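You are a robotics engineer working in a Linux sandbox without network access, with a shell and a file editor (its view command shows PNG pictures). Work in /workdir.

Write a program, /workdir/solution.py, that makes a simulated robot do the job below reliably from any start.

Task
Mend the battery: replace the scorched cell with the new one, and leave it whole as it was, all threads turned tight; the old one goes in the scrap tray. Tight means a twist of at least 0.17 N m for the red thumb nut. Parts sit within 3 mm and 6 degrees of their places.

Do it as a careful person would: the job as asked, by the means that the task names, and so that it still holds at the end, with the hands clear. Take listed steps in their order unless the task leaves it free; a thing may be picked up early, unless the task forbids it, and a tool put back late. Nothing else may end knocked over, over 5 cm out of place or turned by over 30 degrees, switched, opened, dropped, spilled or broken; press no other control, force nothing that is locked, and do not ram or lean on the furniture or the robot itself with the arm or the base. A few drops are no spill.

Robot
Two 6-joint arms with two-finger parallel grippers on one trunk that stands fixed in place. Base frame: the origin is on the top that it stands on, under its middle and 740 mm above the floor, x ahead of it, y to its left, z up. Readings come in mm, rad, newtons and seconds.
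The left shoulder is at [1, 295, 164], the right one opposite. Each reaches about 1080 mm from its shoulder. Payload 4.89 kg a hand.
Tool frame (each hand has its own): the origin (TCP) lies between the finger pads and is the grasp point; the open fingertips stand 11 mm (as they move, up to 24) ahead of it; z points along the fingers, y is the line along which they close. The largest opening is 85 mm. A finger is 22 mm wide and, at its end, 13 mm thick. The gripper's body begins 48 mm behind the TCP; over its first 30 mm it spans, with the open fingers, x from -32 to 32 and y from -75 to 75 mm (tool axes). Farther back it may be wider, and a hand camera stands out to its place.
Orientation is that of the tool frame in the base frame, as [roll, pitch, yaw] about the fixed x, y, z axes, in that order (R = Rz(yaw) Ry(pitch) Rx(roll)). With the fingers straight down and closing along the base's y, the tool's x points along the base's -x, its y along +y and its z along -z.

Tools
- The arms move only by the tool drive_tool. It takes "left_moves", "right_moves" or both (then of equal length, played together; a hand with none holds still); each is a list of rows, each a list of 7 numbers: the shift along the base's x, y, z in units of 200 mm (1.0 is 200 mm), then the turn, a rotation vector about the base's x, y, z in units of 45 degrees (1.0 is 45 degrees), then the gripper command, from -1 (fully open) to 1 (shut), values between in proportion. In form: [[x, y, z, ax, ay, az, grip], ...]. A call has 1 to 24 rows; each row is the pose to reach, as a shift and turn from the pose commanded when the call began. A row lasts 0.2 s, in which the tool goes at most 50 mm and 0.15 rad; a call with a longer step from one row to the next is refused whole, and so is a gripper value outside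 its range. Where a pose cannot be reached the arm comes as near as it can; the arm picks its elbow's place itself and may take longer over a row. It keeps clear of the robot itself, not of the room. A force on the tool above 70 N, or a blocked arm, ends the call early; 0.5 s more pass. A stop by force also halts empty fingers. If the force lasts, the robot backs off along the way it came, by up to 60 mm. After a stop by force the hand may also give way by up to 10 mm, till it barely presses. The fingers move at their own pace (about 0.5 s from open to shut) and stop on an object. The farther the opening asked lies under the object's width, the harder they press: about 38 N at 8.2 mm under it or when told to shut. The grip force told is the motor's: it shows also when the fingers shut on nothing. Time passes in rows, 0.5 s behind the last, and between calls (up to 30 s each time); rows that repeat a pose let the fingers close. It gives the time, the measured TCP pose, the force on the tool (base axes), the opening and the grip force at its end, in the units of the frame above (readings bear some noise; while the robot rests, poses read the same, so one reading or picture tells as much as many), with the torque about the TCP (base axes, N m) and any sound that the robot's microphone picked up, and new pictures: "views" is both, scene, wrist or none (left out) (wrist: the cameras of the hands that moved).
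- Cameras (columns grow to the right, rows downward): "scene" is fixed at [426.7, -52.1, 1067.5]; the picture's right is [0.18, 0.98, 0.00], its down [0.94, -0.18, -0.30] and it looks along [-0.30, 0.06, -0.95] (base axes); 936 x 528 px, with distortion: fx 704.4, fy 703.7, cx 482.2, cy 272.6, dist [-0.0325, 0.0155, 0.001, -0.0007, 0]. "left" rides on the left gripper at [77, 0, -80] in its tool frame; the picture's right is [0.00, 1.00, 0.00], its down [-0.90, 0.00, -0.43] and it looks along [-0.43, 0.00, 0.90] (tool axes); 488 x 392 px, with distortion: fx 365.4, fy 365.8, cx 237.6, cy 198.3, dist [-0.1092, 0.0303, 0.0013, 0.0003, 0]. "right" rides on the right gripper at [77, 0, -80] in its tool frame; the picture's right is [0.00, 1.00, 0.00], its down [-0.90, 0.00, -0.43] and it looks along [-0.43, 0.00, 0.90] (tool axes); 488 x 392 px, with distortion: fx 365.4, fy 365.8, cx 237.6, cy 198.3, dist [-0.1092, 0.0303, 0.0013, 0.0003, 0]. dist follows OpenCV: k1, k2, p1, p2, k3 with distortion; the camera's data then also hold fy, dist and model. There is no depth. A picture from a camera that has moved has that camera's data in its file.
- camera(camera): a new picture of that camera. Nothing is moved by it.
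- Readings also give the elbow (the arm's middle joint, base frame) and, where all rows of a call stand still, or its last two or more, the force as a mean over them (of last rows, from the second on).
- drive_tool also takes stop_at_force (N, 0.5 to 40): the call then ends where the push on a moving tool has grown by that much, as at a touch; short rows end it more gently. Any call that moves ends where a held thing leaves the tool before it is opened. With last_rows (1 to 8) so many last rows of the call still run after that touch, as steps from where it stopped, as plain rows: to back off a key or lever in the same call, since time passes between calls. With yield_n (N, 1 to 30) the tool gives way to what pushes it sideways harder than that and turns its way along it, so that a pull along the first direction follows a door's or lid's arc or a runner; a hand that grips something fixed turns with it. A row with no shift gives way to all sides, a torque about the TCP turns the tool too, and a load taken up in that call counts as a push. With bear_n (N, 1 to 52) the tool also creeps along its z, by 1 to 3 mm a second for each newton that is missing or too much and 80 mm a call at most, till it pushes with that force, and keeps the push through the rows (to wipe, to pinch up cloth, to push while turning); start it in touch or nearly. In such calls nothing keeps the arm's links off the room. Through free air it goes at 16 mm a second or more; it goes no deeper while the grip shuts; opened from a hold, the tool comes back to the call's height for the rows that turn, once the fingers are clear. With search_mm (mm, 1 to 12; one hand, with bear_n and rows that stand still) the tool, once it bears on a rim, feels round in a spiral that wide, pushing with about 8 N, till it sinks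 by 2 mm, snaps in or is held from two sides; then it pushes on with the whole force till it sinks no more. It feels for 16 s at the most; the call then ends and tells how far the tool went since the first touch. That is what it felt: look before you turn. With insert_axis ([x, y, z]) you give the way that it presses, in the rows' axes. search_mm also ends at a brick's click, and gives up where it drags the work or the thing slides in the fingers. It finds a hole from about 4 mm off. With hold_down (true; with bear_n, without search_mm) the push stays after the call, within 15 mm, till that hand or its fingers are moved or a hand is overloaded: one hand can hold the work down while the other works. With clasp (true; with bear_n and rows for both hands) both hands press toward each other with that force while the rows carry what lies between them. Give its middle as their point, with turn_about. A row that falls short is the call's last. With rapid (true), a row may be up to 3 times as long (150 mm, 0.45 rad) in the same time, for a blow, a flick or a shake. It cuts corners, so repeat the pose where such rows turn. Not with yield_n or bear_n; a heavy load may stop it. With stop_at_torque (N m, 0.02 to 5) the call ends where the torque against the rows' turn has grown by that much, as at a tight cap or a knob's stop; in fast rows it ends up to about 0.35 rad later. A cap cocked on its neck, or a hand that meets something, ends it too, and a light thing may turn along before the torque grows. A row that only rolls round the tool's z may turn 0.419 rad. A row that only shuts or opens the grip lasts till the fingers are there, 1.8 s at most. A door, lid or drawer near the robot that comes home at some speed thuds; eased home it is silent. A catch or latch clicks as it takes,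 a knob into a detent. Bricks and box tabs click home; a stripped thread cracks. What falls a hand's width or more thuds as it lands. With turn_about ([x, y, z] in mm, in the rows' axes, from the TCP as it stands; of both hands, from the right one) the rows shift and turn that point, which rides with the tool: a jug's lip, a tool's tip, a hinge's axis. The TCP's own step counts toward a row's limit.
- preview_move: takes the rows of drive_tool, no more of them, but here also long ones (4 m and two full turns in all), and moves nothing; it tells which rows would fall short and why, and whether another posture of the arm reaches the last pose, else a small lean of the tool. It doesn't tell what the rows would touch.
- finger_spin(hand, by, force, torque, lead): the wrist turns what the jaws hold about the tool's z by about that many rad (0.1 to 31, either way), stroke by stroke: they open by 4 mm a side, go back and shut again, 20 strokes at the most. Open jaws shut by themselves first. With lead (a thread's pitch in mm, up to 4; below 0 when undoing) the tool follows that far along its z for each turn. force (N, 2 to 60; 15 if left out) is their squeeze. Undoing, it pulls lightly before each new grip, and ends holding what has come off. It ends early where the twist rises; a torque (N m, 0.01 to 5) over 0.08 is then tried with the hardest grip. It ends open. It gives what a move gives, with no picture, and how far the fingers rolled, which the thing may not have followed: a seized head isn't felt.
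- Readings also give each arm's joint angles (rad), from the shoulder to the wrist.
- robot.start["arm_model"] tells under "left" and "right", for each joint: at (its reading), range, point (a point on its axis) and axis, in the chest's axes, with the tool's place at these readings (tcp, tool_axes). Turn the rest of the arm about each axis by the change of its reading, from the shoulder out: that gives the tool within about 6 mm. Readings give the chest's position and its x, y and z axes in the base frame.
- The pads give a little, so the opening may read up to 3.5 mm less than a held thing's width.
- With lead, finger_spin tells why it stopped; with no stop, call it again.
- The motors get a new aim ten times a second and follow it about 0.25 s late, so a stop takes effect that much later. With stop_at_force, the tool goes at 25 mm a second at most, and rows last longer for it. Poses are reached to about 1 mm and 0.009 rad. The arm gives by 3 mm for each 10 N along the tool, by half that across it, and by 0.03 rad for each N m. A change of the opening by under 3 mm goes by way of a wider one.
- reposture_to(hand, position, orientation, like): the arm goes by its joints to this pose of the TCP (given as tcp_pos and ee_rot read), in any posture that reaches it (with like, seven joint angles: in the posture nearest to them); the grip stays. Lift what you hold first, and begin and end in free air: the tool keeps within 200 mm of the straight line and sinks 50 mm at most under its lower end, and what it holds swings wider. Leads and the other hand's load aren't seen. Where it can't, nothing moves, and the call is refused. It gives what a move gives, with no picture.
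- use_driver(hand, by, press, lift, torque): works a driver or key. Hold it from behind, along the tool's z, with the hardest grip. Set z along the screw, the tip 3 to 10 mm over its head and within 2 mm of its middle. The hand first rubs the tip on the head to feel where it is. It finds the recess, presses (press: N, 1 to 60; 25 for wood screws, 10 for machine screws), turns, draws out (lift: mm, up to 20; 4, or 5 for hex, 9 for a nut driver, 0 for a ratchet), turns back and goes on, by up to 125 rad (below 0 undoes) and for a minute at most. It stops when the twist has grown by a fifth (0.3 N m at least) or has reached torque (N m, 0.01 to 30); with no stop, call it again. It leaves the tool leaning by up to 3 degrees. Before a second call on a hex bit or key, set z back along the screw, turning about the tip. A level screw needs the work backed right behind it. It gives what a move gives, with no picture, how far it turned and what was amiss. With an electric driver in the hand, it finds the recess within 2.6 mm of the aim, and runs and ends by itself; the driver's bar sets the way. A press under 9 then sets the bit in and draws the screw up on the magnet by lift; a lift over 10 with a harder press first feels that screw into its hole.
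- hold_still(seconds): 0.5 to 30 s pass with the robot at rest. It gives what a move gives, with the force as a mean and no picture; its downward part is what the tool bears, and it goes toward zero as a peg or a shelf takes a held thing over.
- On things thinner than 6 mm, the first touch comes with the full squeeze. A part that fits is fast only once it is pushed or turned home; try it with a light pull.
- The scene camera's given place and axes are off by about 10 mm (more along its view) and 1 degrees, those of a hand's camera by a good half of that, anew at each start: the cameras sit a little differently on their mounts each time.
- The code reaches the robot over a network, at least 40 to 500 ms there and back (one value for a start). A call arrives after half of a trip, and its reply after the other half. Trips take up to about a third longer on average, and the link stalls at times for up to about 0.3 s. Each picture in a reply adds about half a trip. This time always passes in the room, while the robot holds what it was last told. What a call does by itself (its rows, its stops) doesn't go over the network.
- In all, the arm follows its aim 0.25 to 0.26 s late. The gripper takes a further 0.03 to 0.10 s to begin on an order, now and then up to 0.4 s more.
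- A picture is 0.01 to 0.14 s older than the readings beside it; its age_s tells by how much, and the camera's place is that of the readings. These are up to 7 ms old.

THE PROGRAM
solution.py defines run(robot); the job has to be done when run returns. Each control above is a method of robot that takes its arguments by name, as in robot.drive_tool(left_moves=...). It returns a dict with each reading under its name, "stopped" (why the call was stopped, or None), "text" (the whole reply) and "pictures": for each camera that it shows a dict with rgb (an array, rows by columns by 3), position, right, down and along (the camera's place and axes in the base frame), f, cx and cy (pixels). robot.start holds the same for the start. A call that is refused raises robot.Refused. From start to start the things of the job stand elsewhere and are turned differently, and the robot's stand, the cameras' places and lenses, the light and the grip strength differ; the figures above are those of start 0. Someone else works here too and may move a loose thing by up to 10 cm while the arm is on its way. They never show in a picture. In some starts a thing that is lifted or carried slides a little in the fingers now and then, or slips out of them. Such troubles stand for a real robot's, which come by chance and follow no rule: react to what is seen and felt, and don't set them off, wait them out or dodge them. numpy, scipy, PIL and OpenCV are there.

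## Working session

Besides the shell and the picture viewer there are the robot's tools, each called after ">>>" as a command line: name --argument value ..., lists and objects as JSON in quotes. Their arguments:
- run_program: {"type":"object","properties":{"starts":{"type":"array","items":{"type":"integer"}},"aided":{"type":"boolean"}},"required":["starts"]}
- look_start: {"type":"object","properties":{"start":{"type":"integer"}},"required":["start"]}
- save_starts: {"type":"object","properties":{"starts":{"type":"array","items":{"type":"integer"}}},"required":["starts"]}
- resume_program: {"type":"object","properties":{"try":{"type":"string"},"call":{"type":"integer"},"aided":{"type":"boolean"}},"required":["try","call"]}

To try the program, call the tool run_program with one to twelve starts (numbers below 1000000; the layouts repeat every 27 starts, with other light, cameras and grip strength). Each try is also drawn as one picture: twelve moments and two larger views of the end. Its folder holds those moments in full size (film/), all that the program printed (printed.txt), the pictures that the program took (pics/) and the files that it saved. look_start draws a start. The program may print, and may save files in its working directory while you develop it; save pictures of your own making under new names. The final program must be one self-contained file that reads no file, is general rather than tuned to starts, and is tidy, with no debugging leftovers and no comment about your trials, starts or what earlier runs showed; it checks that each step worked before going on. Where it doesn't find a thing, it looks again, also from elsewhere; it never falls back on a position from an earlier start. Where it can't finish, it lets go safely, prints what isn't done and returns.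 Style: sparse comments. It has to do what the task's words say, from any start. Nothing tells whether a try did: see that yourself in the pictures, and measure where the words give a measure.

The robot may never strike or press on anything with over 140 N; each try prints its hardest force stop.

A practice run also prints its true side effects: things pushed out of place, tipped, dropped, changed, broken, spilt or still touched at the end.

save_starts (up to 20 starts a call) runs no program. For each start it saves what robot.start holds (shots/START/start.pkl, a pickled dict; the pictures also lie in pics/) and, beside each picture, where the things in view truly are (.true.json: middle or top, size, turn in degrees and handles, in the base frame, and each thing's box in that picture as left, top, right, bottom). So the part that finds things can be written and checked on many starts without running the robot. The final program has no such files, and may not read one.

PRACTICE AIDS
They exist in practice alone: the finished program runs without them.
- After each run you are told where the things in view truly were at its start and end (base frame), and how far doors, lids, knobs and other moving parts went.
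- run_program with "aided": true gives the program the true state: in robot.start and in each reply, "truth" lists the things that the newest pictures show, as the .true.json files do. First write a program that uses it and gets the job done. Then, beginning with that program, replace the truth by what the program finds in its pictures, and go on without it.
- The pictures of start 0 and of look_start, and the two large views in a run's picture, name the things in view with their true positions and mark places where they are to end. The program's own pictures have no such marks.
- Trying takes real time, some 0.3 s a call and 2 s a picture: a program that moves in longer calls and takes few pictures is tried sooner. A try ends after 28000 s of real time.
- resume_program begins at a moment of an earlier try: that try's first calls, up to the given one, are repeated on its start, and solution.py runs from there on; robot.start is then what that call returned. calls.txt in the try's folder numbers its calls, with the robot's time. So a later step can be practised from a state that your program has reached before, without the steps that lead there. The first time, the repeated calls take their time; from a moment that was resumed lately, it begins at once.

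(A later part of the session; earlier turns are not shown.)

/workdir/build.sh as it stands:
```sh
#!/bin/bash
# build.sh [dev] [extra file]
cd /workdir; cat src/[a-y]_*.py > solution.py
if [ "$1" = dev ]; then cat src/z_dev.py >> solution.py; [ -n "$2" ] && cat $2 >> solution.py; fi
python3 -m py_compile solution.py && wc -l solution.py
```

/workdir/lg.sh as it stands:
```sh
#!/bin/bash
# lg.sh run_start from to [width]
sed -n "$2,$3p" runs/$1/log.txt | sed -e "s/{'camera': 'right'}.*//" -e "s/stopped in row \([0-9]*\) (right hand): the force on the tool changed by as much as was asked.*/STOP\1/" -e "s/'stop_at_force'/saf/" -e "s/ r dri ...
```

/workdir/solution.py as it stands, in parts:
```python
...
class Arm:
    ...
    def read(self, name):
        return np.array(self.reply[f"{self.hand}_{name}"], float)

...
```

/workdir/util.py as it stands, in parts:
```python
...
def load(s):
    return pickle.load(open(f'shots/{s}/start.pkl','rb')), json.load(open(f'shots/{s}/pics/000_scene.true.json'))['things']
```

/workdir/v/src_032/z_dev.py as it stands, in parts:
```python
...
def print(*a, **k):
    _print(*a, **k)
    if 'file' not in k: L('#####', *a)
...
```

```bash
cd /workdir && cat src/b_vision.py src/c_scene.py
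```

```text
class Solid:
    """A prism with rounded upright edges, placed by its middle; full rounding makes a cylinder."""

    def __init__(self, size, corner, pose):
        self.size, self.corner, self.pose = size, corner, pose
        arc = np.array([heading(a)[:2] for a in np.linspace(0, 90, 9 if corner else 1)])
        quarter = size[:2] / 2 - corner + corner * arc
        rim = np.vstack([quarter * s for s in itertools.product((1, -1), repeat=2)])
        self.shape = np.vstack([np.c_[rim, np.full(len(rim), z / 2)] for z in (size[2], -size[2])])

    def at(self, pose):
        moved = copy.copy(self)
        moved.pose = pose * self.pose
        return moved

    @property
    def corners(self):
        return self.pose.to_world(self.shape)

    def distance(self, points):
        q = np.abs(self.pose.to_local(points)) - self.size / 2 + self.corner * FLAT
        flat = np.linalg.norm(np.maximum(q[:, :2], 0), axis=1) + np.minimum(q[:, :2].max(1), 0) - self.corner
        return np.where((flat > 0) & (q[:, 2] > 0), np.hypot(flat, q[:, 2]), np.maximum(flat, q[:, 2]))

    def surface(self, spacing):
        axes = [np.linspace(-s / 2, s / 2, int(s / spacing) + 2) for s in self.size]
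        grid = self.pose.to_world(list(itertools.product(*axes)))
        return np.vstack([grid[np.abs(self.distance(grid)) < 0.1], self.corners])


def block(x, y, z, corner=0.0):
    """The solid that spans the given (from, to) ranges."""
    spans = np.array([x, y, z], float)
    return Solid(np.abs(spans[:, 1] - spans[:, 0]), corner, Pose(spans.mean(1)))


def rod(diameter, z, x=0.0, y=0.0):
    r = diameter / 2
    return block((x - r, x + r), (y - r, y + r), z, r)


def placed(solids, pose):
    return [solid.at(pose) for solid in solids]


def corners(solids):
    return np.vstack([solid.corners for solid in solids])


def fingers(gap):
    tip, inner = tip_reach(gap), gap / 2
    return [part for s in (1, -1) for part in (
        block((-11, 11), (s * inner, s * (inner + 13)), (tip - 38, tip)),
        block((-19.5, 19.5), (s * inner, s * min(inner + 30, 75)), (-50, tip - 38)))]


# Hue from and to, least saturation, least and greatest brightness.
COLOURS = {"red": (-25, 5, 0.42, 0.10, 2.0), "orange": (7, 30, 0.50, 0.22, 2.0),
           "green": (105, 172, 0.24, 0.08, 2.0), "blue": (188, 215, 0.33, 0.15, 2.0),
           "brown": (6, 34, 0.33, 0.05, 0.42)}


class Eye:
    """The hand camera's colour cast and its place in the tool frame, at first as given."""

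    def __init__(self, picture, tool):
        pixels = picture["rgb"].reshape(-1, 3).astype(float)
        top = pixels.max(1)
        grey = np.median(pixels[(top > 50) & (pixels.min(1) > 0.6 * top)], axis=0)
        self.gains = grey.mean() / grey / 255
        axes = np.array([picture[name] for name in ("right", "down", "along")]).T
        self.mount = tool.inv() * Pose(picture["position"], Rot.from_matrix(axes))


class View:
    """One undistorted picture of the hand camera."""

    def __init__(self, eye, picture, tool, gap):
        self.eye, self.tool = eye, tool
        self.focal = np.array([picture["f"], picture.get("fy", picture["f"])])
        self.centre = np.array([picture["cx"], picture["cy"]])
        lens = np.vstack([np.c_[np.diag(self.focal), self.centre], [0, 0, 1]])
        dist = np.array(picture.get("dist", np.zeros(5)), float)
        rgb = cv2.undistort((picture["rgb"] * eye.gains).astype(np.float32), lens, dist)
        hsv = cv2.cvtColor(cv2.GaussianBlur(rgb, (0, 0), 0.7), cv2.COLOR_RGB2HSV)
        hue, self.saturation, self.value = cv2.split(hsv)
        # Gloss pales red and orange and lowers their hue alike; this takes that out.
        self.hue = (hue + 60) % 360 - 60 - 20 * (self.saturation - 0.5)
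        frame = cv2.undistort(np.ones(hue.shape, np.uint8), lens, dist)
        self.open = cv2.erode(frame, np.ones((5, 5)), borderValue=0) > 0
        self.open &= ~self.cover(placed(fingers(gap), tool), grow=4)

    @property
    def camera(self):
        return self.tool * self.eye.mount

    def project(self, points):
        local = self.camera.to_local(points)
        return local[:, :2] / np.maximum(local[:, 2:], 5.0) * self.focal + self.centre

    def on_level(self, pixels, z):
        """Where the rays through these pixels meet the height z."""
        camera = self.camera
        rays = camera.r.apply(np.c_[(pixels - self.centre) / self.focal, np.ones(len(pixels))])
        return camera.p + rays * (z - camera.p[2]) / np.minimum(rays[:, 2:], -0.05)

    def pixels_per_mm(self, point):
        return self.focal[0] / np.linalg.norm(point - self.camera.p)

    def in_front(self, solid):
        """The corners of that part of the solid which lies in front of the camera."""
        points = solid.corners
        depth = self.camera.to_local(points)[:, 2] - 10
        i, j = np.nonzero((depth[:, None] > 0) & (depth < 0))
        cuts = points[i] + (points[j] - points[i]) * (depth[i] / (depth[i] - depth[j]))[:, None]
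        return np.vstack([points[depth > 0], cuts])

    def cover(self, solids, grow=0):
        canvas = np.zeros(self.hue.shape, np.uint8)
        for points in map(self.in_front, solids):
            if len(points):
                hull = cv2.convexHull(np.round(self.project(points) * 8).astype(np.int32))
                cv2.fillConvexPoly(canvas, hull, 1, shift=3)
        return cv2.dilate(canvas, disc(grow)) > 0

    def seen_share(self, solids, visible):
        """How much of the solids' outline lies in the visible part of the picture."""
        outline = cv2.convexHull(self.project(corners(solids)).astype(np.float32))
        return visible[self.cover(solids)].sum() / cv2.contourArea(outline)

    def mask(self, colour):
        first, last, saturation, dim, bright = COLOURS[colour]
        return ((self.hue > first) & (self.hue < last) & (self.saturation > saturation)
                & (self.value > dim) & (self.value < bright) & self.open)

    def share(self, colour, solids):
        """How much of the solids' visible outline the colour fills."""
        area = self.cover(solids) & self.open
        return (self.mask(colour) & area).sum() / max(area.sum(), 1)

    def brightness(self, solid, without=()):
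        area = self.cover([solid]) & ~self.cover(without)
        return (self.value[area].sum() + 0.01) / max(area.sum(), 1)

    def bare(self, points):
        """Which of these points on the table show nothing but the table."""
        value = cv2.medianBlur(self.value, 5)
        grey = (cv2.medianBlur(self.saturation, 5) < 0.2) & self.open
        grey &= np.abs(value / np.median(value[self.open]) - 1) < 0.5
        u, v = np.round(self.project(points)).astype(int).T
        return grey[np.clip(v, 0, grey.shape[0] - 1), np.clip(u, 0, grey.shape[1] - 1)]

    def patches(self, colour, bridge=0.0, hidden=()):
        """The patches of a colour, joined over gaps of up to `bridge` pixels."""
        visible = self.open & ~self.cover(hidden, grow=3)
        mask = cv2.morphologyEx((self.mask(colour) & visible).astype(np.uint8), cv2.MORPH_OPEN, disc(1))
        count, labels = cv2.connectedComponents(cv2.dilate(mask, disc(bridge / 2)))
        regions = [(labels == i) & (mask > 0) for i in range(1, count)]
        found = [Patch(self, region, visible) for region in regions if region.sum() >= 60]
        return [patch for patch in found if len(patch.edge) >= 12]


def disc(radius):
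    return cv2.getStructuringElement(cv2.MORPH_ELLIPSE, (2 * int(radius) + 1,) * 2)


def outside(points, cloud):
    """Signed distance of the points from the convex hull of the cloud."""
    hull = cloud[cv2.convexHull(cloud.astype(np.float32), returnPoints=False)[:, 0]].astype(float)
    side = np.roll(hull, -1, axis=0) - hull
    normal = side[:, ::-1] * [1, -1] / np.maximum(np.linalg.norm(side, axis=1, keepdims=True), 1e-9)
    return (points @ normal.T - (hull * normal).sum(1)).max(1)


class Patch:
    """A region of one colour in a view, with those points of its outer edge that nothing hides."""

    def __init__(self, view, region, visible):
        self.view, self.visible = view, visible
        contours = cv2.findContours(region.astype(np.uint8), cv2.RETR_EXTERNAL, cv2.CHAIN_APPROX_NONE)[0]
        edge = np.vstack(contours)[:, 0]
        self.hull = cv2.convexHull(edge)[:, 0]
        self.region = (cv2.fillConvexPoly(np.zeros(region.shape, np.uint8), self.hull, 1) > 0) & visible
        free = cv2.erode(visible.astype(np.uint8), disc(2))[edge[:, 1], edge[:, 0]] > 0
        edge = edge[free & (outside(edge, self.hull) > -2.0)]
        self.edge = edge[::len(edge) // 150 + 1]

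    def misfit(self, cloud):
        return outside(self.edge, self.view.project(cloud)) + 0.5

    def overlap(self, solids):
        model = self.view.cover(solids) & self.visible
        return (model & self.region).sum() / max((model | self.region).sum(), 1)


def nudged(pose, change, axes=Rot.identity()):
    """The pose shifted by change[:3] and turned by change[3:], along and about the axes."""
    return Pose(pose.p + axes.apply(change[:3]), Rot.from_rotvec(axes.apply(np.radians(change[3:]))) * pose.r)


def solve(misfits, slack):
    """The changes that bring the misfits to zero, each held back by its slack."""
    slack = np.array(slack, float)
    free = slack > 0

    def spread(x):
        change = np.zeros(len(slack))
        change[free] = x
        return change

    return spread(least_squares(lambda x: np.append(misfits(spread(x)), x / slack[free]), np.zeros(free.sum()),
                                loss="soft_l1", max_nfev=30, ftol=1e-4, xtol=1e-4).x)


def fit(solids, pose, patches, slack, axes=Rot.identity()):
    """Move the solids from `pose` till their outline meets the patches. Gives the pose and its error."""
    cloud = corners(solids)

    def misfits(change):
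        moved = nudged(pose, change, axes).to_world(cloud)
        return np.concatenate([patch.misfit(moved) for patch in patches])

    best = nudged(pose, solve(misfits, slack), axes)
    return best, max(np.abs(p.misfit(best.to_world(cloud))).mean() / p.view.pixels_per_mm(best.p) for p in patches)


# The pack in its own frame: the origin is on the table under its middle, x points to its front.
PLATE = block((-75, 75), (-100, 100), (0, 6))
HOLDER = block((-50, 50), (-74, 74), (6, 28))
LID_SEAT = Pose([0, 0, 80.5])
NUT_SEATS = [Pose([0, y, 95]) for y in (-40, 40)]
CELL_SEATS = [Pose([x, y, 44.5]) for x in (24, -24) for y in (-48, -24, 0, 24, 48)]
STUDS = [rod(d, z, y=seat.p[1]) for seat in NUT_SEATS for d, z in ((10, (28, 77)), (6, (77, 101)))]
LID_LABEL = block((22, 34), (-45, 45), (3, 3.5))
CELL, CELL_SPACE = rod(18, (-32.5, 32.5)), rod(22, (-20, 34))
CELL_TOP, CELL_RING, CELL_BAND = rod(18, (24, 32.5)), rod(13, (32, 32.5)), rod(18, (17, 25))
TRUNK = [rod(44, (0, 900)), rod(92, (0, 60)), rod(76, (60, 88)), block((-40, 74), (-26, 26), (88, 108), 7)]
SIDE_WALL_NORMAL, SIDE_WALL_DISTANCE = heading(64.6), 697.0
HUB = np.array([230.0, -20.0, 0.0])
ON_SIDE = tip_over(90, 0)
NUT_TILT = 37.0
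GRID = 5.0


class Thing:
    """A loose part. `lies` are the ways it can rest, with its long side along x."""

    def __init__(self, name, colour, solids, lies, width=0.0, body=None):
        self.name, self.colour, self.solids, self.lies, self.width = name, colour, solids, lies, width
        self.body = body or solids
        self.round = solids[0].size[0] == 2 * solids[0].corner
        self.pose = None

    def rest_height(self, r):
        return -r.apply(corners(self.solids))[:, 2].min()

    def span(self, tool):
        """How wide it is between the fingers of the tool."""
        by_ends = abs(tool.axis(1) @ self.pose.axis(2)) > 0.7
        return float(np.ptp(corners(self.solids)[:, 2])) if by_ends else self.width

    @property
    def upright(self):
        return self.pose.axis(2)[2] > 0.98

    def slack(self, pose, height):
        spins = not (self.round and abs(pose.axis(2)[2]) > 0.99)
        return [30, 30, height, 0, 0, 30 * spins]


def make_nut():
    lies = [Rot.identity(), *(about_z(side) * tip_over(tilt, 0) for side in (90, -90) for tilt in (NUT_TILT, 90))]
    return Thing("nut", "red", [rod(24, (-5, 5)), rod(13, (-11, -5))], lies, 24.5)


def make_cell(name, colour):
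    return Thing(name, colour, [CELL], [Rot.identity(), ON_SIDE], 18)


def make_lid():
    solids = [block((-42, 42), (-66, 66), (-3.5, 3.5), 4.5), block((-7, 7), (-15, 15), (3.5, 23.5))]
    return Thing("lid", "orange", solids, [about_z(90)], 14)


def make_tray():
    dish = [block((-50, 50), (-65, 65), (11, 15), 12), block((-42, 42), (-57, 57), (-15, 11), 12)]
    walls = [wall for s in (1, -1) for wall in (block((s * 42, s * 50), (-65, 65), (-15, 15)),
                                                block((-50, 50), (s * 57, s * 65), (-15, 15)))]
    return Thing("scrap tray", "red", dish, [about_z(90)], body=[block((-50, 50), (-65, 65), (-15, -11)), *walls])


def make_stand():
    foot = block((-28, 28), (-28, 28), (0, 5))
    return Thing("stand", "blue", [foot], [Rot.identity()], body=[foot, rod(40, (5, 22))])


@functools.lru_cache
def hand_points(gap):
    camera = block((-16, 16), (-18, 18), (-30, 3)).at(Pose([77, 0, -80], tip_over(25.5, 180)))
    body = [block((-32, 32), (-45, 45), (-98, -48)), block((-15, 15), (-79, 79), (-105, -38)), camera,
            block((-47, 47), (-47, 47), (-150, -98), 14), block((-57, 75), (-22, 22), (-126, -82)),
            rod(90, (-240, -150))]
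    return np.vstack([part.surface(3) for part in fingers(gap)[::2]] + [part.surface(6) for part in fingers(gap)[1::2]]
                     + [part.surface(12) for part in body])


def arm_points(tool, base):
    """Points along the right arm from the wrist to the elbow, or None if it cannot fold or stretch so far."""
    centre = tool.p - 242 * tool.axis(2)
    radius = np.linalg.norm((centre - base) * FLAT)
    if radius < 200:
        return None
    ahead = heading(bearing(centre - base) - np.degrees(np.arcsin(133 / radius)))
    side, shoulder = np.cross(UP, ahead), base + 164 * UP
    bend = centre - 100 * unit(np.cross(tool.axis(2), side))
    reach = bend - 133 * side - shoulder
    length = np.linalg.norm(reach)
    if not 120 < length < 815:
        return None
    rise = np.arctan2(reach[2], reach @ ahead) + np.arccos((425 ** 2 + length ** 2 - 392 ** 2) / (2 * 425 * length))
    elbow = shoulder + 425 * (ahead * np.cos(rise) + UP * np.sin(rise))
    joints = [centre, bend, shoulder + reach, elbow]
    return np.vstack([np.linspace(a, b, 6) for a, b in zip(joints, joints[1:])])


class Scene:
    """What is known of the table, and how things are found in views."""

    def __init__(self):
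        self.pack = None
        self.nuts = [make_nut(), make_nut()]
        self.lid, self.tray, self.stand = make_lid(), make_tray(), make_stand()
        self.old, self.new = make_cell("scorched cell", "brown"), make_cell("new cell", "green")
        self.things = [*self.nuts, self.lid, self.tray, self.stand, self.old, self.new]
        self.sound_seats = CELL_SEATS
        self.plus_up = True
        self.kept_for_lid = []
        x, y = np.meshgrid(np.arange(0, 480, GRID), np.arange(-400, 400, GRID), indexing="ij")
        self.grid = np.dstack([x, y, 0 * x])
        self.bare = np.zeros(x.shape, bool)

    def others(self, thing):
        return [other for other in self.things if other is not thing and other.pose]

    def obstacles(self, but=None):
        solids = TRUNK + [solid for other in self.others(but) for solid in placed(other.body, other.pose)]
        if self.pack:
            solids += placed([PLATE, HOLDER, *STUDS, *(CELL.at(seat) for seat in self.sound_seats)], self.pack)
        return solids

    def over_pack(self, point, margin=0.0):
        return HOLDER.distance([self.pack.to_local(point) * FLAT + 10 * UP])[0] < margin

    def over_stud(self, point):
        return any(np.linalg.norm((self.pack.to_local(point) - seat.p) * FLAT) < 3.5 for seat in NUT_SEATS)

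    def floor_under(self, thing, point):
        plumb = np.linspace(point, point * FLAT, 400)
        inside = np.any([solid.distance(plumb) < 0 for solid in self.obstacles(thing) if solid.size[0] > 15], axis=0)
        return plumb[inside, 2].max(initial=0.0)

    def note_bare(self, view):
        self.bare |= view.bare(self.grid.reshape(-1, 3)).reshape(self.bare.shape)

    @property
    def table_edge(self):
        return np.percentile(self.grid[self.bare][:, 0], 99)

    def off_rim(self, thing):
        """The level shift that takes a thing beside the tray out from under its rim."""
        tray = self.tray
        if not tray.pose:
            return np.zeros(3)
        rim, middle = tray.solids[0], tray.pose.to_local(thing.pose.p) * FLAT
        points = tray.pose.to_local(corners(placed(thing.solids, thing.pose))) * FLAT + rim.pose.p
        outward = unit(np.sign(middle) * (np.abs(middle) > rim.size / 2))
        return tray.pose.r.apply(outward) * np.clip(4 - rim.distance(points).min(), 0, 12)

    def ways_out(self, thing):
        """Level shifts that meet nothing and leave the thing with more room, the best first."""
        points = thing.pose.to_world(thing.solids[0].surface(6))
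        walls = [solid for solid in self.obstacles(thing) if solid.corners[:, 2].max() > points[:, 2].min() + 3]

        def room(shift):
            return min(solid.distance(points + shift).min() for solid in walls)

        least = min(room(0), 1) - 0.7
        shifts = [heading(angle) * length for angle in range(0, 360, 15) for length in (20, 40)]
        shifts = [shift for shift in shifts if all(room(shift * f) > least for f in (0.1, 0.25, 0.5, 0.75, 1))
                  and (shift[0] < 0 or thing.pose.p[0] + shift[0] < self.table_edge - 40)]
        return sorted(shifts, key=lambda shift: 0.2 * np.linalg.norm(thing.pose.p + shift - HUB) - min(room(shift), 25))

    def free_spots(self, thing, r, near, bases):
        """Roomy places on the bare table for the thing turned by r, as (cost, pose), the best first."""
        free = self.bare.astype(np.uint8)
        origin = self.grid[0, 0, :2]
        for solid in self.obstacles(thing) + ([] if thing is self.lid else self.kept_for_lid):
            outline = np.round((solid.corners[:, :2] - origin)[:, ::-1] / GRID).astype(np.int32)
            cv2.fillConvexPoly(free, cv2.convexHull(outline), 0)
        room = cv2.distanceTransform(np.pad(free, 20), cv2.DIST_L2, 5) * GRID
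        footprint = np.unique(np.round(r.apply(thing.solids[0].surface(15))[:, :2] / GRID).astype(int), axis=0)
        i, j = np.nonzero(free)
        margin = room[i[:, None] + 20 + footprint[:, 0], j[:, None] + 20 + footprint[:, 1]].min(1)
        spots = self.grid[i, j] + UP * thing.rest_height(r)
        good = (margin >= 10) & (np.linalg.norm(spots * FLAT, axis=1) > 160) & (spots[:, 1] < 170)
        for base, distance in bases:
            good &= np.linalg.norm((spots - base) * FLAT, axis=1) > distance
        cost = np.linalg.norm((spots - near) * FLAT, axis=1) - 8 * np.minimum(margin, 30 if thing is self.new else 20)
        if thing.round:
            cost += 3 * np.maximum(spots[:, 0] + 110 - self.table_edge, 0)
            for other in self.others(thing):
                cost += 8 * other.round * np.maximum(55 - np.linalg.norm((spots - other.pose.p) * FLAT, axis=1), 0)
        chosen = []
        for k in sorted(np.flatnonzero(good), key=cost.__getitem__):
            if len(chosen) < 14 and all(np.linalg.norm(spots[k] - pose.p) > 30 for _, pose in chosen):
                chosen.append((cost[k], Pose(spots[k], r)))
        return chosen

    def hiding(self, thing, held):
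        """What may stand before the thing in a picture, or be taken for it."""
        hidden = [solid for other in self.others(thing) if other.colour == thing.colour or other is held
                  for solid in placed(other.solids, other.pose)]
        if thing.pose:
            top = corners(placed(thing.solids, thing.pose))[:, 2].max()
            hidden += [solid for solid in self.obstacles(thing) if solid.corners[:, 2].max() > top + 10]
        if self.bare.any():
            hidden.append(block((self.table_edge - 4, 3000), (-3000, 3000), (-1, 0)))
        if self.pack and thing is self.new:
            hidden += [CELL_SPACE.at(self.pack * seat) for seat in self.sound_seats]
        if self.pack and thing is self.stand:
            hidden.append(HOLDER.at(self.pack))
        return hidden

    def patches(self, thing, view, held=None):
        near = thing.pose.p if thing.pose else view.camera.p * FLAT + 50 * UP
        bridge = 11 * view.pixels_per_mm(near) * (thing in (self.old, self.new))
        return view.patches(thing.colour, bridge, self.hiding(thing, held))

    def guesses(self, thing, patch):
        for floor, r in itertools.product((0, 28, 80) if self.pack else (77,), thing.lies):
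            z = floor + thing.rest_height(r)
            outline = patch.view.on_level(patch.hull, z)[:, :2].astype(np.float32)
            middle, size, angle = cv2.minAreaRect(outline)
            pose = Pose([*middle, z], about_z(angle + 90 * (size[1] > size[0])) * r)
            if not floor or not self.pack or self.over_pack(pose.p, 10):
                yield pose
        if thing.pose:
            yield thing.pose

    def in_work_area(self, point):
        return -110 < point[0] < 480 and abs(point[1] - (self.pack.p[1] if self.pack else 0)) < 430

    def sight(self, thing, view, held=None, least=0.6):
        """The best (overlap, pose, patch) of the thing in the view, or None."""
        found = []
        for patch in self.patches(thing, view, held):
            for guess in self.guesses(thing, patch):
                if self.in_work_area(guess.p) and patch.overlap(placed(thing.solids, guess)) > 0.3:
                    pose, _ = fit(thing.solids, guess, [patch], thing.slack(guess, 0))
                    solids = placed(thing.solids, pose)
                    seen = view.seen_share(solids, patch.visible)
                    if seen > 0.35 and self.in_work_area(pose.p):
                        found.append((patch.overlap(solids) - 0.2 * max(1 - seen, 0), pose, patch))
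        return max((item for item in found if item[0] > least), key=lambda item: item[0], default=None)

    def locate(self, thing, sightings):
        """Fit the thing to sightings from several places. Tells whether they agree."""
        patches = [patch for _, _, patch in sightings]
        starts = [Pose(pose.p) if thing in self.nuts else pose for _, pose, _ in sightings]
        pose, error = min((fit(thing.solids, pose, patches, thing.slack(pose, 30)) for pose in starts),
                          key=lambda item: item[1])
        if thing in self.nuts and not self.over_stud(pose.p):
            pose, error = self.nut_at_rest(thing, pose, patches)
        askew, askew_error = fit(thing.solids, pose, patches, [30] * 6)
        if askew_error < 0.6 * error - 0.1:
            pose, error = askew, askew_error
        if error > 1.8 or min(patch.overlap(placed(thing.solids, pose)) for patch in patches) < 0.65:
            return False
        thing.pose = pose
        self.tell_ends(thing, [patch.view for patch in patches])
        sunk = self.floor_under(thing, pose.p) + thing.rest_height(thing.pose.r) - thing.pose.p[2]
        if abs(sunk) < 2.5:
            thing.pose, _ = fit(thing.solids, thing.pose.shifted(UP * sunk), patches, thing.slack(pose, 0))
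        return True

    def nut_at_rest(self, nut, rough, patches):
        """The resting pose that suits both the outline and the dark bore best, and its error."""
        def bore_contrast(view, pose):
            facing = pose.axis(2) @ unit(view.camera.p - pose.p)
            bore, margin, face = (rod(d, (5, 5) if facing > 0 else (-11, -11)).at(pose) for d in (4, 7, 12))
            return view.brightness(bore) / view.brightness(face, [margin]) if abs(facing) > 0.4 else 0.7

        floor = rough.p * FLAT + UP * self.floor_under(nut, rough.p)
        lies = [Rot.identity(), FLIP, *(tip_over(tilt, side) for tilt in (NUT_TILT, 90) for side in range(0, 360, 60))]
        starts = [Pose(floor + UP * nut.rest_height(r), r) for r in lies]
        fits = [fit(nut.solids, pose, patches, nut.slack(pose, 0)) for pose in starts]
        return min(fits, key=lambda item: item[1] + np.mean(
            [np.clip(bore_contrast(patch.view, item[0]), 0.4, 1) for patch in patches]))

    def refit(self, thing, view, slack, axes=Rot.identity(), held=None):
        """The thing's pose in the view if it is about where it is thought to be, else None."""
        solids = placed(thing.solids, thing.pose)
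        patch = max(self.patches(thing, view, held), key=lambda patch: patch.overlap(solids), default=None)
        if patch and patch.overlap(solids) > 0.2:
            pose, _ = fit(thing.solids, thing.pose, [patch], slack, axes)
            if patch.overlap(placed(thing.solids, pose)) > 0.6:
                return pose
        return None

    def tell_ends(self, thing, views):
        """Settle what the outline leaves open: the lid's front and a cell's poles."""
        def share(colour, part, pose):
            return np.mean([view.share(colour, [part.at(pose)]) for view in views])

        pose = thing.pose
        if thing is self.lid:
            thing.pose = min(pose, pose * Pose(r=about_z(180)), key=lambda p: share("orange", LID_LABEL, p))
        elif thing is self.new:
            low, high = sorted([pose, pose * Pose(r=FLIP)], key=lambda p: p.axis(2)[2])
            if high.axis(2)[2] > 0.85:
                plus = high if share("red", CELL_RING, high) > 0.15 else low
            else:
                plus = min(low, high, key=lambda p: share("green", CELL_BAND, p))
            thing.pose = plus if self.plus_up else plus * Pose(r=FLIP)

    def calibrate(self, eye, views):
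        """Find the closed pack and the camera's true place together."""
        parts = [(self.lid, LID_SEAT), *zip(self.nuts, NUT_SEATS)]
        pack = Pose(self.lid.pose.p * FLAT, about_z(self.lid.pose.yaw))
        for count in (1, len(parts)):
            seen, mount = [], eye.mount
            for view, (thing, seat) in itertools.product(views, parts[:count]):
                solids = placed(thing.solids, pack * seat)
                for patch in view.patches(thing.colour):
                    if patch.overlap(solids) > 0.55:
                        seen.append((patch, seat.to_world(corners(thing.solids))))
            if len(seen) < 2 * count:
                raise Trouble("the pack was not seen well")

            def misfits(change):
                eye.mount = mount * nudged(Pose(), change[:6])
                moved = nudged(pack, change[6:])
                return np.concatenate([patch.misfit(moved.to_world(cloud)) for patch, cloud in seen])

            change = solve(misfits, [8, 8, 8, 1, 1, 1, 30, 30, 0, 0, 0, 10])
            error = np.median(np.abs(misfits(change)))
            pack = nudged(pack, change[6:])
        if error > 1.5:
            raise Trouble("the views of the pack disagree")
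        self.lid.pose = pack * LID_SEAT
        self.tell_ends(self.lid, views)
        self.pack = self.lid.pose * LID_SEAT.inv()
        for thing, seat in parts:
            thing.pose = self.pack * seat

    def pick_out_scorched(self, views):
        """Find the scorched cell in the open pack, and which pole it has up. Gives its seat."""
        def share(colour, part, seat):
            return max(view.share(colour, [part.at(self.pack * seat)]) for view in views)

        seat, runner_up = sorted(CELL_SEATS, key=lambda seat: share("green", CELL_TOP, seat))[:2]
        if share("green", CELL_TOP, seat) >= 0.5 * share("green", CELL_TOP, runner_up):
            raise Trouble("no scorched cell stands out")
        self.plus_up = share("red", CELL_RING, seat) > 0.25
        self.sound_seats = [other for other in CELL_SEATS if other is not seat]
        self.old.pose = self.pack * seat
        return seat
```

```bash
cd /workdir && python3 - <<'E'
import re,glob,collections,numpy as np
d=collections.defaultdict(list)
for f in sorted(glob.glob('runs/0[23]*_start*/log.txt')):
    if not re.search(r'runs/0(23|26|29|32)',f): continue
    for l in open(f):
        if 'hold_' in l and "1.0}" in l:
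            m=re.search(r'gap\s+([\d.]+)\s+F\s*\[([^\]]*)\]',l)
            if m:
                g=float(m.group(1)); F=[float(x) for x in m.group(2).split()]
                k='lid' if g<15.5 else 'cell' if g<20 else 'nut'
                d[k].append((-F[2],f.split('/')[1]))
for k,v in d.items():
    a=np.array([x for x,_ in v]); print(k,len(a),a.mean().round(2),a.std().round(2),sorted(v)[-6:])
E
./lg.sh 032_start154 146 175 200
```

```text
cell 123 0.43 0.45 [(1.2, '032_start143'), (1.3, '032_start180'), (1.4, '023_start105'), (1.4, '026_start115'), (1.4, '026_start120'), (1.5, '029_start128')]
nut 177 0.17 0.51 [(1.0, '032_start186'), (1.1, '023_start106'), (1.1, '029_start127'), (1.2, '032_start135'), (1.3, '032_start142'), (1.5, '023_start108')]
lid 91 0.91 0.52 [(1.7, '026_start113'), (1.8, '023_start101'), (1.8, '023_start107'), (1.9, '029_start130'), (2.0, '026_start117'), (2.3, '032_start180')]
 409.2 133 r camer 
 409.2 > refit (lid, [129.3 -80.5 80.5]  yaw 2, was, [129.9 -80.1 80.5]  yaw 0, tool-d, [0.4 0.6 0. ], TRUE, [])
 412.6 134 {saf: 4.5} [130.7 -80. 111.4] yaw -90 lean 0.0 gap 30.6 F [-0.1 -0.5 0. ] Tz 0.03 
 413.7 135 [130.6 -80.1 111.4] yaw -90 lean 0.0 gap 30.6 F [0. 0.7 0.7] Tz 0.01 
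 414.8 136 [129.3 -79.8 110.7] yaw -90 lean 0.1 gap 30.6 F [-0.2 -0.2 -0.6] Tz 0.00 
 415.9 137 [129.3 -79.9 110.6] yaw -90 lean 0.0 gap 30.6 F [0.3 0.6 -1. ] Tz 0.00 
 417.1 138 [129.5 -79.8 110.7] yaw -90 lean 0.1 gap 14.2 F [0.8 0.1 0.1] Tz 0.02 
 419.0 139 {saf: 8.0} [129.3 -80.7 114. ] yaw -90 lean 0.0 gap 14.2 F [0.7 -0.6 0.5] Tz 0.02 
 420.9 140 r hold_ {seconds: 1.0} [129.3 -80.7 114.1] yaw -90 lean 0.0 gap 14.2 F [0.8 0.2 -0.7] Tz 0.00 
 423.6 141 {saf: 4.5} [129.4 -80.8 139.5] yaw -90 lean 0.0 gap 14.2 F [-0.1 -0.6 -0.8] Tz -0.02 
 425.5 143 [130.5 -80.9 151.8] yaw -90 lean 0.0 gap 14.2 F [0.7 0.5 -1.5] Tz 0.00 
 427.7 144 [259.1 -81.1 151.7] yaw -90 lean 0.4 gap 0.0 F [-0.6 -0.1 0.3] Tz 0.00 heard: thud
 427.7 ##### Trouble: the held thing has slipped.
 428.8 145 [258.8 -81.1 151.8] yaw -90 lean 0.5 gap 0.0 F [0.2 0.6 -0.2] Tz -0.01 stopped in row 1 (right hand): the held thing left the tool; the commanded pose is now the measured one
 431.1 147 [258.1 -81.8 166.4] yaw -90 lean 0.3 gap 85.2 F [-0.3 0. 0.2] Tz 0.03 
 431.1 148 r camer 
 431.1 > sight (lid, (0.97, [237.5 -81. 3.5]  yaw -179))
 436.8 150 [238.3 -80.5 143.1] yaw -180 lean 0.3 gap 85.2 F [0. -0.3 -0.4] Tz 0.01 
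 436.8 151 r camer 
 436.8 > sight (lid, (0.96, [238.5 -81.7 3.5]  yaw -179))
 436.8 > locate (lid, True, [237.7 -81.7 8.2] z[0.1 -0. 0.99] yaw 1, TRUE, [])
 442.1 153 [241.6 -81.3 145.8] yaw -89 lean 6.0 gap 30.1 F [0.3 0. 0.6] Tz 0.04 
 446.3 154 {saf: 5.0} [240.4 -82.7 65.9] yaw -89 lean 6.1 gap 30.1 F [0.5 0.3 0.2] Tz -0.03 
 447.4 155 [239.9 -81. 66.9] yaw -89 lean 5.7 gap 30.1 F [0.8 1.1 1. ] Tz -0.02 
 448.5 156 [241.8 -82.5 67. ] yaw -89 lean 6.1 gap 30.1 F [-0.5 -0.2 -0.2] Tz -0.03 
 449.6 157 [240.7 -81.5 66.7] yaw -89 lean 6.1 gap 30.1 F [-0.4 -0.9 -0.9] Tz 0.00 
 449.6 158 r camer 
 449.6 > refit (lid, [237.7 -80.8 8.2] z[0.1 -0. 0.99] yaw 1, was, [237.7 -81.7 8.2] z[0.1 -0. 0.99] yaw 1, tool-d, [-0.9 -0.1 0. ], TRUE, [])
 453.2 159 {saf: 4.5} [241.8 -82.2 38.6] yaw -89 lean 6.1 gap 30.1 F [-0.2 0.7 0.3] Tz -0.02 
 454.3 160 [240.2 -82.2 37.4] yaw -89 lean 5.7 gap 30.1 F [-0.1 0.4 0.2] Tz 0.01 
```

```bash
cd /workdir && ./lg.sh 032_start154 243 300 170
```

```text
 570.2 227 [159.2 53.7 96.7] yaw -90 lean 0.5 gap 34.3 F [-0.2 -0.8 1.1] Tz 0.01 
 571.2 228 [159.3 53.6 96.5] yaw -90 lean 0.3 gap 34.3 F [0.5 0.4 0. ] Tz 0.00 
 571.2 229 r camer 
 571.2 > refit (new cell, [159.8 50.1 32.5]  yaw 167, was, [159.8 49.6 32.5]  yaw 167, tool-d, [-0.5 -0.1 -0. ], TRUE, [])
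 574.6 230 {saf: 4.5} [160.4 54.7 69.5] yaw -90 lean 0.2 gap 34.3 F [-0.3 0.4 0.2] Tz 0.03 
 575.7 231 [159.6 53.9 70.4] yaw -90 lean 0.2 gap 34.3 F [-0.1 0.3 -0.4] Tz 0.02 
 577.0 232 [159.6 54. 70.4] yaw -90 lean 0.2 gap 18.3 F [-0.6 0.5 0.2] Tz 0.03 
 578.9 233 {saf: 8.0} [159.9 52.8 73.7] yaw -90 lean 0.2 gap 18.3 F [0.8 0.4 0.1] Tz -0.01 
 580.8 234 r hold_ {seconds: 1.0} [159.9 52.8 73.6] yaw -90 lean 0.2 gap 18.3 F [-0.1 -0.1 -1. ] Tz 0.00 
 582.5 235 {saf: 4.5} [159.2 53.1 78.4] yaw -90 lean 0.2 gap 18.3 F [-0.2 0.7 -0.6] Tz -0.03 
 586.3 238 [159.2 52.5 125.3] yaw -90 lean 0.2 gap 0.0 F [0.1 0.3 -0.2] Tz 0.01 
 586.3 ##### Trouble: the held thing has slipped.
 587.3 239 [159.2 52.5 125.1] yaw -90 lean 0.2 gap 0.0 F [0.9 -0.1 0.3] Tz 0.01 stopped in row 1 (right hand): the held thing left the tool; the commanded pose is now the
 589.6 240 {saf: 5.0} [159.2 52.6 142. ] yaw -90 lean 0.2 gap 0.0 F [0. 0. -0.1] Tz 0.01 
 593.8 242 [154.7 -31.9 149.5] yaw -0 lean 0.3 gap 85.5 F [0.2 0.1 0. ] Tz 0.02 
 593.8 243 r camer 
 593.8 > socket_holds (new cell, np.False_)
 597.8 245 [159. 51.3 165.2] yaw -0 lean 0.1 gap 85.5 F [-0.5 0.5 0.8] Tz -0.02 
 597.8 246 r camer 
 597.8 > sight (new cell, (0.96, [196.4 48.5 9. ] z[1. 0. 0.] yaw 20))
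 604.3 248 [195.4 49.4 144.9] yaw -120 lean 0.1 gap 85.5 F [-0.5 0.2 0.5] Tz -0.02 
 604.3 249 r camer 
 604.3 > sight (new cell, (0.94, [197.3 48.5 9. ] z[1. 0.01 0. ] yaw 21))
 604.3 > locate (new cell, True, [196.7 48.5 9. ] z[1. 0.01 0. ] yaw 21, TRUE, [])
 604.3 251 preview right hand would fall short: row 6, 7, 8, 9, 10 (row 6: joint 6 at its end (1 is at the shoulder); short by 3.0 mm and 0.087 rad; another posture of th
 604.3 252 preview right hand would fall short: row 9, 10, 11, 12, 13, 14, 15, 16 (row 9: joint 6 at its end (1 is at the shoulder); short by 1.0 mm and 0.087 rad; anothe
 604.3 253 preview right hand would fall short: row 10, 11, 12, 13, 14, 15, 16 (row 10: joint 6 at its end (1 is at the shoulder); short by 11.0 mm and 0.035 rad; another
 604.3 255 preview right hand would fall short: row 9, 10, 11, 12 (row 9: the arm would meet the other arm; short by 43.0 mm and 0.0 rad; no clear posture reaches the las
 604.3 256 preview right hand would fall short: row 14, 15, 16, 17, 18 (row 14: the arm would meet the other arm; short by 4.0 mm and 0.0 rad; no clear posture reaches th
 604.3 257 preview right hand would fall short: row 15, 16, 17, 18 (row 15: the arm would meet the other arm; short by 41.0 mm and 0.0 rad; no clear posture reaches the l
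 604.3 258 preview right hand would fall short: row 9, 10, 11, 12 (row 9: the arm would meet the other arm; short by 40.0 mm and 0.0 rad; no clear posture reaches the las
 604.3 259 preview right hand would fall short: row 15, 16, 17, 18 (row 15: the arm would meet the other arm; short by 39.0 mm and 0.0 rad; no clear posture reaches the l
 604.3 260 preview right hand would fall short: row 15, 16, 17, 18 (row 15: the arm would meet the other arm; short by 39.0 mm and 0.0 rad; no clear posture reaches the l
 604.3 261 preview right hand would fall short: row 8, 9, 10, 11, 12 (row 8: the arm would meet the other arm; short by 12.0 mm and 0.0 rad; no clear posture reaches the 
 604.3 262 preview right hand would fall short: row 14, 15, 16, 17, 18 (row 14: the arm would meet the other arm; short by 14.0 mm and 0.0 rad; no clear posture reaches t
 604.3 263 preview right hand would fall short: row 14, 15, 16, 17, 18 (row 14: the arm would meet the other arm; short by 13.0 mm and 0.0 rad; no clear posture reaches t
 604.3 264 preview right hand would fall short: row 8, 9, 10, 11, 12 (row 8: the arm would meet the other arm; short by 9.0 mm and 0.0 rad; no clear posture reaches the l
 604.3 265 preview right hand would fall short: row 14, 15, 16, 17, 18 (row 14: the arm would meet the other arm; short by 6.0 mm and 0.0 rad; no clear posture reaches th
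 604.3 266 preview right hand would fall short: row 14, 15, 16, 17, 18 (row 14: the arm would meet the other arm; short by 6.0 mm and 0.0 rad; no clear posture reaches th
 604.3 267 preview right hand would fall short: row 9, 10, 11, 12 (row 9: the arm would meet the other arm; short by 29.0 mm and 0.0 rad; no clear posture reaches the las
 604.3 268 preview right hand would fall short: row 15, 16, 17, 18 (row 15: the arm would meet the other arm; short by 30.0 mm and 0.0 rad; no clear posture reaches the l
 604.3 269 preview right hand would fall short: row 15, 16, 17, 18 (row 15: the arm would meet the other arm; short by 29.0 mm and 0.0 rad; no clear posture reaches the l
 604.3 270 preview right hand would fall short: row 9, 10, 11 (row 9: the arm would meet the other arm; short by 25.0 mm and 0.0 rad; another posture of the arm reaches t
 604.3 271 preview right hand would fall short: row 15, 16, 17, 18 (row 15: the arm would meet the other arm; short by 25.0 mm and 0.0 rad; another posture of the arm rea
 604.3 272 preview right hand would fall short: row 15, 16, 17, 18 (row 15: the arm would meet the other arm; short by 25.0 mm and 0.0 rad; another posture of the arm rea
 604.3 273 preview right hand would fall short: row 8, 9, 10, 11, 12 (row 8: the arm would meet the other arm; short by 24.0 mm and 0.0 rad; no clear posture reaches the 
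 604.3 274 preview right hand would fall short: row 14, 15, 16, 17, 18 (row 14: the arm would meet the other arm; short by 25.0 mm and 0.0 rad; no clear posture reaches t
 604.3 275 preview right hand would fall short: row 14, 15, 16, 17, 18 (row 14: the arm would meet the other arm; short by 24.0 mm and 0.0 rad; no clear posture reaches t
 604.3 276 preview right hand would fall short: row 8, 9, 10, 11, 12 (row 8: the arm would meet the other arm; short by 19.0 mm and 0.0 rad; no clear posture reaches the 
 604.3 277 preview right hand would fall short: row 14, 15, 16, 17, 18 (row 14: the arm would meet the other arm; short by 18.0 mm and 0.0 rad; no clear posture reaches t
 604.3 278 preview right hand would fall short: row 14, 15, 16, 17, 18 (row 14: the arm would meet the other arm; short by 18.0 mm and 0.0 rad; no clear posture reaches t
 604.3 284 preview right hand would fall short: row 8, 9, 10, 11, 12 (row 8: the arm would meet the other arm; short by 23.0 mm and 0.0 rad; no clear posture reaches the 
 604.3 285 preview right hand would fall short: row 14, 15, 16, 17, 18 (row 14: the arm would meet the other arm; short by 24.0 mm and 0.0 rad; no clear posture reaches t
 604.3 286 preview right hand would fall short: row 14, 15, 16, 17, 18 (row 14: the arm would meet the other arm; short by 23.0 mm and 0.0 rad; no clear posture reaches t
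 604.3 287 preview right hand would fall short: row 9, 10, 11, 12 (row 9: the arm would meet the other arm; short by 33.0 mm and 0.0 rad; no clear posture reaches the las
 604.3 288 preview right hand would fall short: row 15, 16, 17, 18 (row 15: the arm would meet the other arm; short by 33.0 mm and 0.0 rad; no clear posture reaches the l
 604.3 289 preview right hand would fall short: row 15, 16, 17, 18 (row 15: the arm would meet the other arm; short by 33.0 mm and 0.0 rad; no clear posture reaches the l
 642.3 294 [196.9 48.3 142.6] yaw -180 lean 0.3 gap 33.8 F [-0.9 -0.4 -0.2] Tz 0.00 
```

```bash
cd /workdir && ls; ls shots | head -40 | tr '\n' ' '; python3 - <<'E'
import json,glob
seen=set()
for f in sorted(glob.glob('shots/*/pics/*.true.json'))+sorted(glob.glob('start0/pics/*.true.json')):
    d=json.load(open(f))
    items=d if isinstance(d,list) else d.get('things',d)
    for it in items:
        s=json.dumps(it)
        if 'tray' in s or 'scorched' in s:
            key=(it.get('name'),tuple(sorted(it)))
            if key not in seen: seen.add(key); print(f,s)
E
grep -l "crack" runs/0*/log.txt | head; grep -ho "heard: [a-z ,]*" runs/0{23,26,29,32}_*/log.txt | sort | uniq -c
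```

```text
__pycache__
base.py
build.sh
dev.py
ed.py
lg.sh
mkres.py
mont.py
pics
runs
shots
solution.py
src
start0
util.py
v
0 1 10 11 12 13 14 15 16 17 18 19 2 20 21 22 23 24 25 26 27 28 29 3 30 31 32 33 34 35 36 37 38 39 4 5 6 7 8 9 shots/0/pics/000_left.true.json {"name": "scorched cell", "centre": [154.0, -32.0, 45.0], "size": [18.0, 18.0, 65.0], "yaw": 90.0, "tilt": 0, "foot_top_z": [12.0, 77.0]}
shots/0/pics/000_left.true.json {"name": "scrap tray", "top": [28.0, 147.0, 4.0], "size": [120.0, 90.0], "yaw": -79.0}
shots/0/pics/000_scene.true.json {"name": "scorched cell", "centre": [154.0, -32.0, 45.0], "size": [18.0, 18.0, 65.0], "yaw": 90.0, "tilt": 0, "foot_top_z": [12.0, 77.0], "box": [467, 314, 478, 319]}
      1 heard: thud
```

View /workdir/start0/pics/000_scene.png

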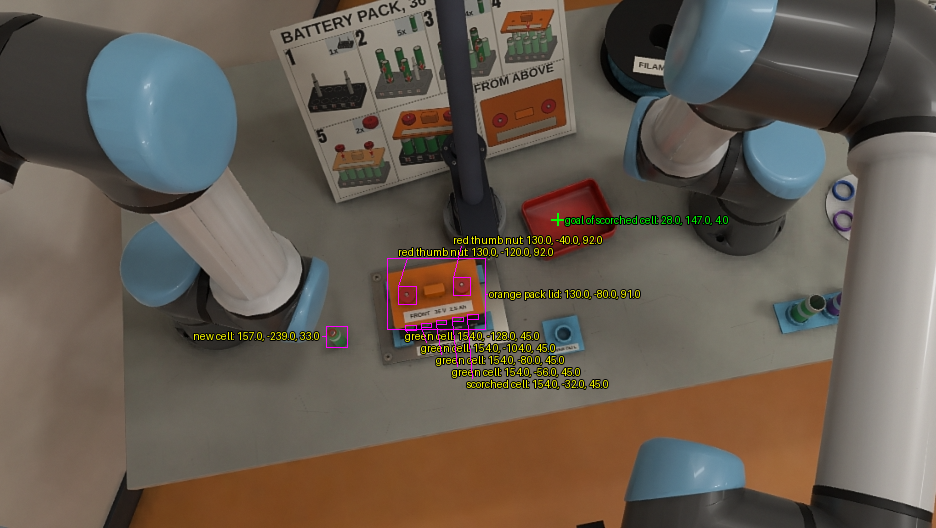

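```bash
cd /workdir && ./build.sh && (python3 -m pyflakes solution.py 2>&1 | head); python3 - <<'E'
import ast,re,collections
src=open('solution.py').read(); t=ast.parse(src)
defs=[]
for n in ast.walk(t):
    if isinstance(n,(ast.FunctionDef,ast.ClassDef)): defs.append(n.name)
for n in t.body:
    if isinstance(n,ast.Assign):
        for x in ast.walk(n.targets[0]):
            if isinstance(x,ast.Name): defs.append(x.id)
for n in ast.walk(t):
    if isinstance(n,ast.Attribute) and isinstance(n.ctx,ast.Store): defs.append(n.attr)
for d in sorted(set(defs)):
    c=len(re.findall(r'\b'+d+r'\b',src))
    if c<2: print('unused',d)
# unused args
for n in ast.walk(t):
    if isinstance(n,ast.FunctionDef):
        names={x.id for x in ast.walk(n) if isinstance(x,ast.Name)}
        for a in n.args.args:
            if a.arg not in names and a.arg!='self': print('unused arg',n.name,a.arg)
print('docstrings',sum(1 for n in ast.walk(t) if isinstance(n,(ast.FunctionDef,ast.ClassDef)) and ast.get_docstring(n)), 'functions',sum(isinstance(n,ast.FunctionDef) for n in ast.walk(t)))
print('comments',[l.strip() for l in src.splitlines() if re.match(r'\s*#',l)])
print('long',[(i+1,len(l)) for i,l in enumerate(src.splitlines()) if len(l)>120])
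E
grep -n "open(\|pickle\|import os\|truth" solution.py
```

```text
1601 solution.py
python3.13: No module named pyflakes
unused __mul__
unused arg get_new_cell_ready again
unused arg put_lid_on again
unused arg retighten again
unused arg withdraw again
docstrings 82 functions 196
comments ['# Hue from and to, least saturation, least and greatest brightness.', '# Gloss pales red and orange and lowers their hue alike; this takes that out.', '# The pack in its own frame: the origin is on the table under its middle, x points to its front.']
long [(907, 122), (1025, 127), (1042, 121), (1268, 127)]
```

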